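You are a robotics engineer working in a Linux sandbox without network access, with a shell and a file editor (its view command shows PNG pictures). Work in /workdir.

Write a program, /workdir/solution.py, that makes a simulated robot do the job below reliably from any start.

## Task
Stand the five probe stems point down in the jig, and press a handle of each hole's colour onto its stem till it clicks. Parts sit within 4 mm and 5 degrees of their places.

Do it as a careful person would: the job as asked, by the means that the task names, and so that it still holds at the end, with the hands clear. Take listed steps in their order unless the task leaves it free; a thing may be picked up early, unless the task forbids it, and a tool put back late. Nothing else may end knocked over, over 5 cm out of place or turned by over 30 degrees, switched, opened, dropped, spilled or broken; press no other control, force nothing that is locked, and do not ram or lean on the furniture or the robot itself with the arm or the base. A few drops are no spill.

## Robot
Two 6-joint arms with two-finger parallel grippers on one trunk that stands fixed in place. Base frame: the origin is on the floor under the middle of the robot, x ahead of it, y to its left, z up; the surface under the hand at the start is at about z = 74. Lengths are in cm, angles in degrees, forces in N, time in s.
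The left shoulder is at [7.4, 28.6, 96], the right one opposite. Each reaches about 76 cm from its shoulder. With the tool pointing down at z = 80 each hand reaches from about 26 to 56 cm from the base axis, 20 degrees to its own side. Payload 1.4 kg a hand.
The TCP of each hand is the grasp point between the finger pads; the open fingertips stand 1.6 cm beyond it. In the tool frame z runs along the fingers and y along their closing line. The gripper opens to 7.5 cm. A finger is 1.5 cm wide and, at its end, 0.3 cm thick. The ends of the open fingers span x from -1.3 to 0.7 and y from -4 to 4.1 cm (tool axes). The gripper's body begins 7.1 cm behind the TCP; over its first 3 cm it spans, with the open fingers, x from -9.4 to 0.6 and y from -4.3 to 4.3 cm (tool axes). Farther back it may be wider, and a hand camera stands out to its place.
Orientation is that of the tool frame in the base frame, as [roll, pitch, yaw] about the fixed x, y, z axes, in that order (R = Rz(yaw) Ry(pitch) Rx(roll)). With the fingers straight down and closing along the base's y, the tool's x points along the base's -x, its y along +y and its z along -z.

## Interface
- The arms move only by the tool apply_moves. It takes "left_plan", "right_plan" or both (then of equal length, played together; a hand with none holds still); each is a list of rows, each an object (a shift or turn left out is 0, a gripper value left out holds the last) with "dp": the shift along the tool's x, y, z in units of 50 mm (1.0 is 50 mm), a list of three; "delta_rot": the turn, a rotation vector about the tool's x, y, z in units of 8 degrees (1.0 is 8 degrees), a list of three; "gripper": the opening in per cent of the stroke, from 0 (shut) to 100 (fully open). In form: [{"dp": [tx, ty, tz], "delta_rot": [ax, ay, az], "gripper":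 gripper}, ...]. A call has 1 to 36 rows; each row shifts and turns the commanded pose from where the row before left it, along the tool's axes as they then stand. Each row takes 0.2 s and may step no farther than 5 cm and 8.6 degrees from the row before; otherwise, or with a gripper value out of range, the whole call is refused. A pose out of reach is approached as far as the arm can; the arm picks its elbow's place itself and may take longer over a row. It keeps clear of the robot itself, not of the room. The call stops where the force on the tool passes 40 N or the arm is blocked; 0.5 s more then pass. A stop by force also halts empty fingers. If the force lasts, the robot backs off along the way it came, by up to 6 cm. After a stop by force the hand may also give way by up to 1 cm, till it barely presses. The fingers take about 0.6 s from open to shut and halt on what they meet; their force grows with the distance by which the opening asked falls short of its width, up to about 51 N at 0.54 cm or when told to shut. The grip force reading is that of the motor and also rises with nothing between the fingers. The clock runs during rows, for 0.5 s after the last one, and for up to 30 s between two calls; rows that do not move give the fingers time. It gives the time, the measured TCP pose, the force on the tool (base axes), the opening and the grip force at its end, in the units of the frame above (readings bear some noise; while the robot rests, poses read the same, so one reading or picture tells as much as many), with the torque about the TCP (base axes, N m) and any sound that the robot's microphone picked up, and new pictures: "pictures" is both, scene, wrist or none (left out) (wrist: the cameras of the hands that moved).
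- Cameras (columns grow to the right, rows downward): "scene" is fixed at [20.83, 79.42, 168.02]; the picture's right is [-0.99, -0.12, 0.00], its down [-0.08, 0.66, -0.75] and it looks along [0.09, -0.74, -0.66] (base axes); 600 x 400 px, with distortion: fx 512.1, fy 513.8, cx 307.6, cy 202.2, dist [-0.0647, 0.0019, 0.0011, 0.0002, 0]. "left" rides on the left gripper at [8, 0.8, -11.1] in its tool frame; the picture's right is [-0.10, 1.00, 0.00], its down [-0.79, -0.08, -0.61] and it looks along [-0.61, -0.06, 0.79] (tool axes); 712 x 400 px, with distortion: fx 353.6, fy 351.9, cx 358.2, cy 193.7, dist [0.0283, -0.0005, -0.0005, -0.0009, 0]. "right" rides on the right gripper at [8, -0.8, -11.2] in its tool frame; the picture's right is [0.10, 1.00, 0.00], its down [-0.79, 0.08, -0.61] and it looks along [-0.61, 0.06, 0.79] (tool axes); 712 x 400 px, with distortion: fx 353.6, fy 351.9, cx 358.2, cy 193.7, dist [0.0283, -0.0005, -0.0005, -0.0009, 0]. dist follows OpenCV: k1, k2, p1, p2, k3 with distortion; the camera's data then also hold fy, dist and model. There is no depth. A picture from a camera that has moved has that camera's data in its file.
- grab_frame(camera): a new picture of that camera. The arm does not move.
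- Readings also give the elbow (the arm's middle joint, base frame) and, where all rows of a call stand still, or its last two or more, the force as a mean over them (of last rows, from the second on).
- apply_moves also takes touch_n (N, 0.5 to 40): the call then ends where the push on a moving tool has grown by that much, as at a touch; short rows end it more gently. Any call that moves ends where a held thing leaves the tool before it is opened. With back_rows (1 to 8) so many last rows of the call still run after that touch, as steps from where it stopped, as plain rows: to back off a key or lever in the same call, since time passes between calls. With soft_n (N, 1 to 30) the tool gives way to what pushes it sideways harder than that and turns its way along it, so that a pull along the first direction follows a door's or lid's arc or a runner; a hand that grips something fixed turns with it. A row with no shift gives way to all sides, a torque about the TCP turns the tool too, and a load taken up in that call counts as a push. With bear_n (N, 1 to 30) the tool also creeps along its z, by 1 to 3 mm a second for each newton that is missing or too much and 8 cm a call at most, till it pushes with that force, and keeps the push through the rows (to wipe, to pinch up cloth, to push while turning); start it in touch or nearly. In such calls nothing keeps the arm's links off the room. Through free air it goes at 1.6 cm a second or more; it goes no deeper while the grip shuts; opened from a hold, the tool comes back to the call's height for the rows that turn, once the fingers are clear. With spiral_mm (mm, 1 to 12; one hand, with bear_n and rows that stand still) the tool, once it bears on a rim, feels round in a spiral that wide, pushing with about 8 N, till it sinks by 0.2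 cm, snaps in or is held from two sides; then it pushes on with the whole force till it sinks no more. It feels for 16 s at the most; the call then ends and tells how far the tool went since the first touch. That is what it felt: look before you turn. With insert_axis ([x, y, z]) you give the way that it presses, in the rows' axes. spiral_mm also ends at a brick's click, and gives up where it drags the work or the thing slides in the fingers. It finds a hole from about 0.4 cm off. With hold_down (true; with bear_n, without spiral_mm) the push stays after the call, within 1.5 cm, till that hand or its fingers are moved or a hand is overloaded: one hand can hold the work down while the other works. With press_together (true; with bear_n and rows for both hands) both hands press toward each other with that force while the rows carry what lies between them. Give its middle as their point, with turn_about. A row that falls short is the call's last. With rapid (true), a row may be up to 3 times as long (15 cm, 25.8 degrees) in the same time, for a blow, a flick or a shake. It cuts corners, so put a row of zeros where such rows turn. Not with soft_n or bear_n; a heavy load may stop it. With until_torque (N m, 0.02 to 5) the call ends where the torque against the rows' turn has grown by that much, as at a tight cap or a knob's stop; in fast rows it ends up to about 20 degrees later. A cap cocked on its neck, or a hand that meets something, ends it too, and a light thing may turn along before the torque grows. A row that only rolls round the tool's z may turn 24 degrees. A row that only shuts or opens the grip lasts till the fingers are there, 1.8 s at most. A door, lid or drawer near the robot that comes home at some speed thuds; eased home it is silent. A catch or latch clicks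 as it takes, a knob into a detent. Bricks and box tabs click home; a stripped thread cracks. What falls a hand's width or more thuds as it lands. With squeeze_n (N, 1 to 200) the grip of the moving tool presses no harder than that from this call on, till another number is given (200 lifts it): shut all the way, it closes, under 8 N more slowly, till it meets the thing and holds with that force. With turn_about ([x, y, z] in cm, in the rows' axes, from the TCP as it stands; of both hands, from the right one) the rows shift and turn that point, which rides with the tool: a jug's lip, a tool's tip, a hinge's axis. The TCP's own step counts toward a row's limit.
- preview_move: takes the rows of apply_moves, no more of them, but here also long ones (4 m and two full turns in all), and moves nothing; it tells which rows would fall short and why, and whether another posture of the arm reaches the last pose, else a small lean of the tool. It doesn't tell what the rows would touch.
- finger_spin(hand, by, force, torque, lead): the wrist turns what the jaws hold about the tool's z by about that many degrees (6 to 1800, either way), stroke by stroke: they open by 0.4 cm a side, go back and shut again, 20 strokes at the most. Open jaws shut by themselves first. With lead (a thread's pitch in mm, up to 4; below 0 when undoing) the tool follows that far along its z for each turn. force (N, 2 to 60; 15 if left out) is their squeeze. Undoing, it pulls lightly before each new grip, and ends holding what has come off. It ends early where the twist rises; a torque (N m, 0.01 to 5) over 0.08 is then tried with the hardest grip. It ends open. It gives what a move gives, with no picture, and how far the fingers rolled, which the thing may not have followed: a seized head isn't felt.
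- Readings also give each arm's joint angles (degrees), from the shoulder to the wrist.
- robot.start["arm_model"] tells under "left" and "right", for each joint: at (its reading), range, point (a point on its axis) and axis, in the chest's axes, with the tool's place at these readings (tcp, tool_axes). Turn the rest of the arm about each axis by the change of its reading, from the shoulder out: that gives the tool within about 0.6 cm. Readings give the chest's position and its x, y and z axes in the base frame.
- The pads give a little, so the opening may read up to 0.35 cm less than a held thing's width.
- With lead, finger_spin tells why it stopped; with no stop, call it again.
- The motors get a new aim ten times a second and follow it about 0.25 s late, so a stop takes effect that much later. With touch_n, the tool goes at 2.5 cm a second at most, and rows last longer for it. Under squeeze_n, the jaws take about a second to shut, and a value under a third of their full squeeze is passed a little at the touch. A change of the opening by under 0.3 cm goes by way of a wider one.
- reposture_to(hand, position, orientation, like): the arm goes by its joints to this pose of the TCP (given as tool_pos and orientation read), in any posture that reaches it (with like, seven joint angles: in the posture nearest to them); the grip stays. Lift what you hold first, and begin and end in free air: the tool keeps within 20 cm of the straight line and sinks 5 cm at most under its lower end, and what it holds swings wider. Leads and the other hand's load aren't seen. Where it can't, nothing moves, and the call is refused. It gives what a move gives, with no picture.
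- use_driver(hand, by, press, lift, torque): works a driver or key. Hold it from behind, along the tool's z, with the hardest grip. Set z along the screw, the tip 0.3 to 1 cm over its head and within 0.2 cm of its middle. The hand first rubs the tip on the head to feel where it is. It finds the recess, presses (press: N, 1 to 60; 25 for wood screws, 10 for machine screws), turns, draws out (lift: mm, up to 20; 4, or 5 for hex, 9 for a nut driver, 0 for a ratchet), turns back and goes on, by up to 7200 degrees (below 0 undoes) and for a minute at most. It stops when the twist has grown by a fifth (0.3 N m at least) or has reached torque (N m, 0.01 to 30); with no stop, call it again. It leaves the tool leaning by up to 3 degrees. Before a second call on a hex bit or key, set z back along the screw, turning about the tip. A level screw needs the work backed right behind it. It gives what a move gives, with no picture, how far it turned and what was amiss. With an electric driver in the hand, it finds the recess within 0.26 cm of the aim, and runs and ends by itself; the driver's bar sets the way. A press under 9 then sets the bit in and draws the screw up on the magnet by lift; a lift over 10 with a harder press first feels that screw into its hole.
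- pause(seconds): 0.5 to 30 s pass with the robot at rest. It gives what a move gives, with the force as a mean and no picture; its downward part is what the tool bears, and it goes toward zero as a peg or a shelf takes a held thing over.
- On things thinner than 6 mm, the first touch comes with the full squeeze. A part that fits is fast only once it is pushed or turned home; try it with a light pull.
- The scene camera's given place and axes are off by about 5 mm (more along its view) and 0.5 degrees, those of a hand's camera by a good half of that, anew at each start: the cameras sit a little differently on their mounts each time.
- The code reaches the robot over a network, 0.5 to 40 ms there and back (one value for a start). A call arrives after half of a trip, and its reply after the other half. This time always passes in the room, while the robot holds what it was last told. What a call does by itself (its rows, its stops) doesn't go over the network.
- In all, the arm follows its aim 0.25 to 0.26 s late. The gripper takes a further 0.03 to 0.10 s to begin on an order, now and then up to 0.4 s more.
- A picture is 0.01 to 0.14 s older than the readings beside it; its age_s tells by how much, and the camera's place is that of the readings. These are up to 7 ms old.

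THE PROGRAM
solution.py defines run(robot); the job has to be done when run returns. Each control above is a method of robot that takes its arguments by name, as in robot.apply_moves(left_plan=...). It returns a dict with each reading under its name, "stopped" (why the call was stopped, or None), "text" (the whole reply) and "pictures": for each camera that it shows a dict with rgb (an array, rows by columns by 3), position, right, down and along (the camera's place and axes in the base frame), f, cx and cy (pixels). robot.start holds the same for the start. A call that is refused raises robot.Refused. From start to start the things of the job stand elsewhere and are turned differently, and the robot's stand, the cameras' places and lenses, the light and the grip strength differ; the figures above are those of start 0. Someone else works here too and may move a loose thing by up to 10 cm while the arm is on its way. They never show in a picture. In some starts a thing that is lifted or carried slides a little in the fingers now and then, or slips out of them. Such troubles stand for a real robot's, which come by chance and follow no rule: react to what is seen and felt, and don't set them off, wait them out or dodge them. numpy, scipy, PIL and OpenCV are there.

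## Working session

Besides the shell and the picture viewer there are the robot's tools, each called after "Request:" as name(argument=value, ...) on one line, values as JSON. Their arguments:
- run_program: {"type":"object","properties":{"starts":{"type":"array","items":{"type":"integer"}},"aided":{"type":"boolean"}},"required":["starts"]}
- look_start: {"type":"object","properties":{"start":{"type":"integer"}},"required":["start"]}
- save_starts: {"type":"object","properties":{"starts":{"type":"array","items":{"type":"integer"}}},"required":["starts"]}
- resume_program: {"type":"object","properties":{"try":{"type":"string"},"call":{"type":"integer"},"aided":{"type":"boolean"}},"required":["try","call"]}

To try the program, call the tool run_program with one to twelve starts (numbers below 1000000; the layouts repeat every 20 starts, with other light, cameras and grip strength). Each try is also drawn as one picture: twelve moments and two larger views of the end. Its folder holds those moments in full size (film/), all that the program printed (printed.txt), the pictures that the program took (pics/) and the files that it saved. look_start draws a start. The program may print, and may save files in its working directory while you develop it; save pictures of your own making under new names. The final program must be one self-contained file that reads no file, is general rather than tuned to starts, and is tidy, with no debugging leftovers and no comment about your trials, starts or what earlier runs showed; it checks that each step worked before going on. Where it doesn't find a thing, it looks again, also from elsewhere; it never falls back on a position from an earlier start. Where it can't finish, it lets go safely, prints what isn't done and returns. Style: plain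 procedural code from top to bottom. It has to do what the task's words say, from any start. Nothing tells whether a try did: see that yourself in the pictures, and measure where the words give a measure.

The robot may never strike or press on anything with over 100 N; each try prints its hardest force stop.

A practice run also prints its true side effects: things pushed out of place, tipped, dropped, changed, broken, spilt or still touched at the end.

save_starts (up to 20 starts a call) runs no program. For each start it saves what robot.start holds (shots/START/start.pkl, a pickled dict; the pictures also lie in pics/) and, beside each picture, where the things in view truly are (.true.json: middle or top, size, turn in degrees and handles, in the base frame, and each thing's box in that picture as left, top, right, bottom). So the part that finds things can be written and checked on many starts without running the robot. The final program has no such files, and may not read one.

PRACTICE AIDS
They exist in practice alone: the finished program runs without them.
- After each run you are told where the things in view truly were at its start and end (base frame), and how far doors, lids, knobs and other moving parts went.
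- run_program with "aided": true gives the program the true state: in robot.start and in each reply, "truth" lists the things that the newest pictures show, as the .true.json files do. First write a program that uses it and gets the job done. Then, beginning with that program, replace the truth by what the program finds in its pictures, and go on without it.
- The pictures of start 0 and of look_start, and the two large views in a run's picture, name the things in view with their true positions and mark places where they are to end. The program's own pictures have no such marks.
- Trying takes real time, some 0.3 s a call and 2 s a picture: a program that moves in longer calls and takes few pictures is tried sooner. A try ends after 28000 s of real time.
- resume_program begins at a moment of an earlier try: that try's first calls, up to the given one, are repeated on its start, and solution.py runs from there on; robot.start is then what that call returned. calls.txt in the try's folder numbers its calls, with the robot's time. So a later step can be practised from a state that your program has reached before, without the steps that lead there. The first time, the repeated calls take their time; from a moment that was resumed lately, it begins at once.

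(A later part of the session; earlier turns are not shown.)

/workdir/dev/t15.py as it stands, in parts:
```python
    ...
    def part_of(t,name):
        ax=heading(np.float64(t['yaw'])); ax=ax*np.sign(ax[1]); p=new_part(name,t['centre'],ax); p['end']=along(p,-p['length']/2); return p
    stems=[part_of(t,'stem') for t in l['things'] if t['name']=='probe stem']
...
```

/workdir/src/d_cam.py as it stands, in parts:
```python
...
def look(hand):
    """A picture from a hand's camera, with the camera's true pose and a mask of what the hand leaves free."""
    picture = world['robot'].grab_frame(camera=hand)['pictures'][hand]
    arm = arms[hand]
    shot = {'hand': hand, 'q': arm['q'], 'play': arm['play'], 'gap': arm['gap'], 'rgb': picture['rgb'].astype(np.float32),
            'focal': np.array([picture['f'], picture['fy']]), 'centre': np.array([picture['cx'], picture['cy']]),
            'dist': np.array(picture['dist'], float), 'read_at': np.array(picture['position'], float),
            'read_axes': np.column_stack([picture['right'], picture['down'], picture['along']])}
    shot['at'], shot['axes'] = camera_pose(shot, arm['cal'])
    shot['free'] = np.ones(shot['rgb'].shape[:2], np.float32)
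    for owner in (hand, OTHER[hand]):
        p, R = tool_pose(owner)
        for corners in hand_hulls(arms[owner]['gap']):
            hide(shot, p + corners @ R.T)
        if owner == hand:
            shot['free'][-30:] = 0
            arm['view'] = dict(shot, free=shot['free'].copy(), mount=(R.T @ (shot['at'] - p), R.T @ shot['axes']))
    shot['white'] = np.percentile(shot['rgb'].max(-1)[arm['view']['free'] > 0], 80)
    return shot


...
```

```bash
cd /workdir; sed 's/np.float32//g; s/np.float64//g' runs/022_start0/printed.txt | grep -v ' push ' | cut -c1-220
```

```text
== stem black n 62 t 110.0
   survey 27 right [ 33.36 -24.51] [(array([ 36.89, -22.05]), 'f0.59 s1.00 e0.31'), (array([ 29.73, -22.08]), 'f0.58 s1.00 e0.31'), (array([ 42.98, -46.51]), 'f0.57 s1.00 e0.02'), (array([ 33.33, -21.76]), 'f0.56 s1.00 e
   grip ((0.0), ('right', 20, (0.0))) 14
   examine 29 right [ 36.93 -22.06  76.57] [0.02 1.   0.  ] [['f0.66 s0.36 e0.00', 'f0.56 s0.94 e0.37'], ['f0.66 s0.37 e-0.00', 'f0.57 s0.59 e-0.01']]
      truth {'centre': [37.9, -21.6, 76.6], 'yaw': 90.0, 'tilt': 90}
   grip ((0.0), ('right', 20, (0.0))) 14
   low 30 [0.03 0.04 0.  ] ['f0.53 s0.72 e0.30']
   down 75 [0.01 0.04 0.13] [-2.4 -2.6  1.7]
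   shut 0.3 [-0.01  0.01  0.13]
   lifted 31 [8.74 0.06 3.47] [-0.94 -0.   -0.34] ['f0.50 s0.15 e0.00']
   watch left 1386 sight -70.0 [-60.  38.  20. -90.] seen 1.00 [31.66 50.47 59.6  26.75 52.66 67.68]
   measure 32 [-0.43 -0.   -0.07] [-0.02 -0.    0.05] ['f0.51 s0.79 e0.18']
   measure 33 [0.47 0.   0.16] [ 0.03  0.   -0.07] ['f0.50 s0.78 e0.25']
   PUSHED stem nudge [0 0] deep 4.19 False
   shows 34 stem f0.52 s0.79 e0.24 off -0.39
== stem blue n 99 t 170.9
   survey 35 right [ 36.93 -22.08] [(array([ 33.32, -21.69]), 'f0.56 s1.00 e0.24'), (array([ 43.  , -46.13]), 'f0.41 s0.98 e0.03'), (array([43.49, -8.33]), 'f0.39 s0.92 e0.11')]
   grip ((1.8902019995807384), ('right', 20, (0.0))) 14
   examine 37 right [ 33.36 -21.67  76.51] [ 0.02  1.   -0.01] [['f0.63 s0.38 e0.00', 'f0.55 s0.95 e0.37'], ['f0.63 s0.38 e0.00', 'f0.54 s0.59 e0.01']]
      truth {'centre': [34.3, -21.4, 76.6], 'yaw': 0.0, 'tilt': 90}
   grip ((1.8902019995807384), ('right', 20, (0.0))) 14
   low 38 [0.01 0.1  0.  ] ['f0.52 s0.64 e0.28']
   down 112 [0.12 0.09 0.12] [-2.5 -3.4  2.7]
   shut 0.3 [0.05 0.02 0.12]
   lifted 39 [8.68 0.07 3.48] [-0.94 -0.   -0.34] ['f0.46 s0.15 e0.00']
   watch left 1124 sight -80.0 [-60.  38.  20. -90.] seen 1.00 [27.   44.62 69.62 25.35 49.56 63.26]
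   measure 40 [-0.02  0.    0.07] [ 0.04 -0.   -0.11] ['f0.61 s0.78 e0.23']
   measure 41 [0.06 0.   0.02] [ 0.01  0.   -0.03] ['f0.56 s0.78 e0.22']
   PUSHED stem nudge [0 0] deep 4.21 False
   shows 42 stem f0.49 s0.79 e0.22 off -0.32
== stem green n 137 t 233.1
   survey 43 right [ 33.36 -21.79] [(array([ 29.69, -22.18]), 'f0.56 s1.00 e0.28'), (array([30.83, -2.49]), 'f0.42 s0.87 e0.10'), (array([43.19, -8.5 ]), 'f0.40 s0.80 e0.12'), (array([ 41.28, -46.18]), 'f0.30 s1.00 e0.01
   grip ((1.8976931293623678), ('right', 20, (0.0))) 21
   examine 45 right [ 29.72 -22.07  76.61] [ 0.02  1.   -0.  ] [['f0.64 s0.38 e0.00', 'f0.57 s0.95 e0.36'], ['f0.64 s0.38 e-0.00', 'f0.58 s0.59 e0.01']]
      truth {'centre': [30.6, -21.8, 76.6], 'yaw': 0.0, 'tilt': 90}
   grip ((1.8976931293623678), ('right', 20, (0.0))) 21
   low 46 [0.04 0.14 0.  ] ['f0.55 s0.67 e0.29']
   down 150 [0.02 0.07 0.08] [-1.7  0.4  2.8]
   shut 0.3 [-0.01  0.04  0.1 ]
   lifted 47 [8.75 0.1  3.49] [-0.94 -0.   -0.34] ['f0.50 s0.15 e0.00']
   watch left 1121 sight -80.0 [-60.  38.  20. -90.] seen 1.00 [21.92 40.44 76.28 26.39 46.39 57.98]
   measure 48 [0.04 0.   0.05] [ 0.08  0.   -0.23] ['f0.58 s0.78 e0.23']
   measure 49 [ 0.08 -0.    0.  ] [ 0.01  0.   -0.04] ['f0.61 s0.77 e0.24']
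   PUSHED stem nudge [0 0] deep 4.32 False
   shows 50 stem f0.53 s0.79 e0.20 off -0.35
== stem yellow n 175 t 295.2
   survey 51 right [ 29.72 -22.08] [(array([ 26.03, -21.85]), 'f0.61 s1.00 e0.29'), (array([30.48, -2.5 ]), 'f0.38 s1.00 e0.08'), (array([ 41.06, -46.18]), 'f0.29 s1.00 e0.04'), (array([30.52, -0.63]), 'f0.09 s1.00 e0.14
   grip ((1.9046989627492872), ('right', 20, (0.0))) 21
   examine 53 right [ 26.08 -21.98  77.04] [ 0.02  1.   -0.  ] [['f0.64 s0.36 e0.00', 'f0.61 s0.97 e0.34'], ['f0.57 s0.42 e0.01', 'f0.55 s0.79 e0.02']]
      truth {'centre': [27.0, -21.6, 76.6], 'yaw': 15.0, 'tilt': 90}
   grip ((1.9046989627492872), ('right', 20, (0.0))) 21
   low 54 [0.06 0.11 0.  ] ['f0.59 s0.67 e0.30']
   down 188 [-0.01  0.06  0.02] [-0.7 -1.2  2.2]
   shut 0.3 [-0.1  -0.03  0.06]
   lifted 55 [8.86 0.06 3.48] [-0.94 -0.   -0.34] ['f0.54 s0.15 e0.00']
   watch left 1074 sight -80.0 [-60.  38.  20. -90.] seen 1.00 [16.45 37.68 80.27 29.6  43.28 51.69]
   measure 56 [ 0.09 -0.    0.02] [ 0.1   0.   -0.29] ['f0.57 s0.78 e0.23']
   measure 57 [ 0.07 -0.    0.  ] [ 0.  0. -0.] ['f0.59 s0.77 e0.18']
   PUSHED stem nudge [0 0] deep 4.10 False
   shows 58 stem f0.51 s0.80 e0.22 off -0.10
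== stem red n 213 t 355.9
   survey 59 right [ 26.07 -21.71] [(array([ 22.42, -21.52]), 'f0.59 s1.00 e0.25'), (array([30.34, -2.4 ]), 'f0.39 s1.00 e0.06'), (array([ 26.57, -46.12]), 'f0.23 s0.80 e0.02'), (array([30.44, -0.6 ]), 'f0.10 s1.00 e0.11
   grip ((5.136447524804948), ('right', 20, (0.0))) 18
   examine 61 right [ 22.48 -21.79  77.24] [ 0.02  1.   -0.  ] [['f0.63 s0.36 e0.00', 'f0.61 s0.96 e0.33'], ['f0.50 s0.50 e-0.00', 'f0.57 s0.76 e0.01']]
      truth {'centre': [23.3, -21.4, 76.6], 'yaw': 147.0, 'tilt': 90}
   grip ((4.90980563353679), ('right', 20, (0.0))) 18
   low 62 [0.01 0.07 0.  ] ['f0.60 s0.67 e0.27']
   down 226 [-0.01  0.15  0.21] [-2.  -1.7  1.9]
   shut 0.3 [-0.1   0.08  0.23]
   lifted 63 [8.86 0.05 3.3 ] [-0.94 -0.   -0.34] ['f0.49 s0.15 e0.00']
   watch left 942 sight -80.0 [-60.  38.  20. -90.] seen 1.00 [10.65 36.3  81.79 34.94 40.39 44.28]
   measure 64 [-0.52  0.    0.44] [ 0.22 -0.   -0.6 ] ['f0.54 s0.79 e0.20']
   measure 65 [-0. -0. -0.] [ 0.02 -0.   -0.06] ['f0.55 s0.79 e0.20']
   PUSHED stem nudge [0 0] deep 3.80 False
   shows 66 stem f0.54 s0.79 e0.22 off -0.24
== black black n 250 t 415.1
   survey 67 right [33.36  1.49] [(array([32.16,  3.88]), 'f0.51 s1.00 e0.70'), (array([46.58,  2.7 ]), 'f0.30 s1.00 e0.03'), (array([41.14, 30.48]), 'f0.19 s1.00 e0.01'), (array([43.97, -8.42]), 'f0.20 s0.81 e0.00')]
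   grip ((3.3333333333333335), ('right', 10, (0.0))) 17
   examine 69 right [32.11  3.76 75.94] [-0.31  0.95  0.02] [['f0.43 s1.00 e0.49', 'f0.61 s1.00 e0.53'], ['f0.36 s1.00 e0.44', 'f0.45 s1.00 e0.48']]
      truth {'centre': [32.6, 4.1, 75.7], 'yaw': 102.0, 'tilt': 90}
   grip ((3.3333333333333335), ('right', 10, (0.0))) 17
   low 70 [0.02 0.02 0.  ] ['f0.67 s1.00 e0.58']
   down 263 [ 0.16 -0.02 -0.75] [2.3 3.2 6.2]
   shut 1.59 [ 0.15  0.03 -0.7 ]
   lifted 71 [2.73 0.14 1.22] [-0.98 -0.02 -0.18] ['f0.69 s0.36 e0.70']
   watch left 1121 sight -70.0 [-60.  38.  24. -90.] seen 1.00 [30.49 45.5  54.35 40.67 46.3  64.68]
   measure 72 [0.57 0.   0.89] [ 1.41 -0.   -6.  ] ['f0.23 s0.48 e0.36']
   measure 72 [ 0. -0. -0.] [ 0.  0. -0.] []
   measure 73 [-0.11 -0.    0.01] [-0.02  0.    0.13] ['f0.57 s0.37 e0.55']
   stem [0.17 0.21 0.  ] [('left', 'f0.42 s0.88 e0.24')]
   measure 75 [-0.01 -0.   -0.03] [-0.02  0.    0.09] ['f0.76 s0.35 e0.74']
   stem [ 0.48 -0.08 -0.32] [('left', 'f0.42 s0.88 e0.23'), ('right', 'f0.48 s0.27 e0.40')]
   SOUND 289 heard: snap
   PUSHED black nudge [0 0] deep 2.48 True
   shows 77 black f0.77 s1.00 e0.67 off -0.32
== blue blue n 294 t 482.4
   survey 78 left [32.08  3.88] []
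   survey 79 left [29.36  0.  ] [(array([25.41,  1.5 ]), 'f0.91 s0.94 e0.84')]
   grip ((11.668250168237453), ('right', 20, (0.0))) 19
   examine 81 right [25.34  1.53 76.17] [-0.33  0.94  0.03] [['f0.88 s0.53 e0.79', 'f0.89 s1.00 e0.61'], ['f0.62 s0.50 e0.67', 'f0.57 s0.95 e0.35']]
      truth {'centre': [25.8, 1.7, 75.7], 'yaw': 104.0, 'tilt': 90}
   grip ((11.46117623500189), ('right', 20, (0.0))) 20
   low 82 [ 0.07 -0.12 -0.  ] ['f0.85 s0.91 e0.44']
   down 311 [ 0.03 -0.03 -0.57] [0.8 0.5 4.7]
   shut 1.63 [ 0.13  0.03 -0.49]
   lifted 83 [2.75 0.05 1.52] [-0.94 -0.01 -0.34] ['f0.54 s0.37 e0.36']
   watch left 556 sight -95.0 [-65.  38.  24. -90.] seen 1.00 [24.15 43.25 55.51 46.48 44.77 54.87]
   measure 84 [-0.28  0.    0.4 ] [-0.45  0.    1.29] ['f0.83 s0.32 e0.82']
   stem [ 0.13  0.11 -0.21] [('left', 'f0.46 s1.00 e0.22')]
   measure 86 [-0.02 -0.   -0.08] [ 0.  0. -0.] ['f0.85 s0.30 e0.90']
   stem [ 0.19 -0.04 -0.31] [('left', 'f0.46 s1.00 e0.21'), ('right', 'f0.43 s0.31 e0.44')]
   SOUND 334 heard: snap
   PUSHED blue nudge [0 0] deep 2.57 True
   shows 88 blue f0.84 s0.79 e0.83 off -0.28
== green green n 339 t 552.9
   survey 89 right [25.34  1.53] []
   survey 90 right [21.36  0.  ] []
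   survey 91 right [29.36  0.  ] []
   survey 92 left [21.36 16.  ] []
   survey 93 left [29.36 16.  ] [(array([38.92,  5.99]), 'f0.75 s0.70 e0.67')]
   grip ((23.145147009982093), ('right', 10, (-8.0))) 10
   examine 95 right [39.14  6.03 75.81] [-0.36  0.93  0.02] [['f0.71 s1.00 e0.42', 'f0.80 s0.93 e0.43'], ['f0.49 s1.00 e0.38', 'f0.53 s0.92 e0.40']]
      truth {'centre': [39.5, 6.5, 75.7], 'yaw': 106.0, 'tilt': 90}
   grip ((23.898369614551253), ('right', 10, (-8.0))) 10
   low 96 [ 0.06 -0.06 -0.  ] ['f0.84 s0.75 e0.59']
   down 361 [-0.04 -0.33 -0.81] [-3.6 -5.5  5.3]
   shut 1.59 [-0.02 -0.26 -0.72]
   lifted 97 [3.03 0.   1.21] [-0.99 -0.01 -0.17] ['f0.53 s0.39 e0.35']
   watch left 755 sight -90.0 [ -70.   38.   24. -105.] seen 1.00 [16.9  41.22 64.29 46.36 36.16 57.44]
   measure 98 [-0.16  0.    0.34] [-0.06  0.    0.36] ['f0.88 s0.38 e0.92']
   stem [-0.07  0.03 -0.32] [('left', 'f0.47 s1.00 e0.23')]
   measure 100 [-0.08 -0.    0.06] [ 0.2  -0.   -1.19] ['f0.75 s0.37 e0.68']
   stem [-0.09  0.07 -0.3 ] [('left', 'f0.47 s1.00 e0.22'), ('right', 'f0.46 s0.26 e0.33')]
   SOUND 384 heard: snap
   PUSHED green nudge [0 0] deep 2.57 True
   shows 102 green f0.86 s0.68 e0.76 off -0.33
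== yellow yellow n 389 t 627.0
   survey 103 left [39.1   6.18] []
   survey 104 left [37.36  0.  ] []
   survey 105 left [37.36 16.  ] []
   survey 106 left [45.36  0.  ] []
   survey 107 left [45.36 16.  ] []
   survey 108 left [29.36  0.  ] [(array([29.01,  2.54]), 'f0.74 s1.00 e0.78')]
   grip ((8.44707905879038), ('right', 20, (0.0))) 18
   examine 110 right [28.94  2.57 75.95] [-0.34  0.94  0.02] [['f0.75 s0.65 e0.77', 'f0.83 s1.00 e0.82'], ['f0.63 s0.63 e0.66', 'f0.61 s0.97 e0.59']]
      truth {'centre': [29.5, 2.8, 75.7], 'yaw': 104.0, 'tilt': 90}
   grip ((8.44707905879038), ('right', 20, (0.0))) 18
   low 111 [ 0.02 -0.   -0.  ] ['f0.88 s1.00 e0.86']
   down 414 [ 0.41 -0.05 -0.82] [-2.3 -6.2  7.3]
   shut 1.63 [ 0.47  0.01 -0.74]
   lifted 112 [2.35 0.02 1.78] [-0.94 -0.02 -0.35] ['f0.65 s0.33 e0.65']
   watch left 666 sight -90.0 [ -70.   38.   20. -105.] seen 1.00 [14.42 44.22 64.34 46.28 35.05 53.74]
   measure 113 [0.05 0.   0.06] [-0.35  0.    0.97] ['f0.69 s0.27 e0.58']
   stem [ 0.39  0.19 -0.09] [('left', 'f0.52 s1.00 e0.25')]
   measure 115 [0.09 0.   0.05] [ 0.19 -0.   -0.54] ['f0.74 s0.29 e0.80']
   stem [ 0.55 -0.12 -0.33] [('left', 'f0.50 s1.00 e0.25'), ('right', 'f0.39 s0.29 e0.40')]
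   SOUND 437 heard: snap
   PUSHED yellow nudge [0 0] deep 2.67 True
   shows 117 yellow f0.88 s0.89 e0.82 off -0.32
== red red n 442 t 708.4
   survey 118 right [28.92  2.62] [(array([35.67,  5.02]), 'f0.68 s0.86 e0.50')]
   grip ((11.402500788577994), ('right', 10, (0.0))) 14
   examine 120 right [35.77  4.96 75.59] [-0.38  0.92 -0.01] [['f0.74 s1.00 e0.60', 'f0.88 s1.00 e0.71'], ['f0.49 s1.00 e0.41', 'f0.57 s0.94 e0.45']]
      truth {'centre': [36.3, 5.2, 75.7], 'yaw': 29.0, 'tilt': 91}
   grip ((11.544446635203327), ('right', 10, (0.0))) 14
   low 121 [0. 0. 0.] ['f0.84 s0.74 e0.61']
   down 454 [-0.12 -0.3  -0.72] [3.9 7.6 6.7]
   shut 1.63 [-0.05 -0.18 -0.68]
   lifted 122 [3.13 0.11 1.19] [-0.99 -0.02 -0.17] ['f0.56 s0.42 e0.34']
   watch left 602 sight -90.0 [ -70.   38.   20. -105.] seen 1.00 [ 8.85 43.91 64.15 54.21 33.01 44.72]
   measure 123 [-0.07  0.    0.2 ] [ 0.08 -0.   -0.47] ['f0.76 s0.33 e0.77']
   stem [-0.12 -0.02 -0.15] [('left', 'f0.48 s1.00 e0.22')]
   measure 125 [-0.01 -0.    0.01] [ 0.06 -0.   -0.31] ['f0.79 s0.30 e0.84']
   stem [-0.05 -0.2  -0.3 ] [('left', 'f0.47 s1.00 e0.24'), ('right', 'f0.50 s0.20 e0.41')]
   SOUND 477 heard: snap
   PUSHED red nudge [0 0] deep 2.54 True
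   shows 127 red f0.91 s0.60 e0.82 off -0.18
```

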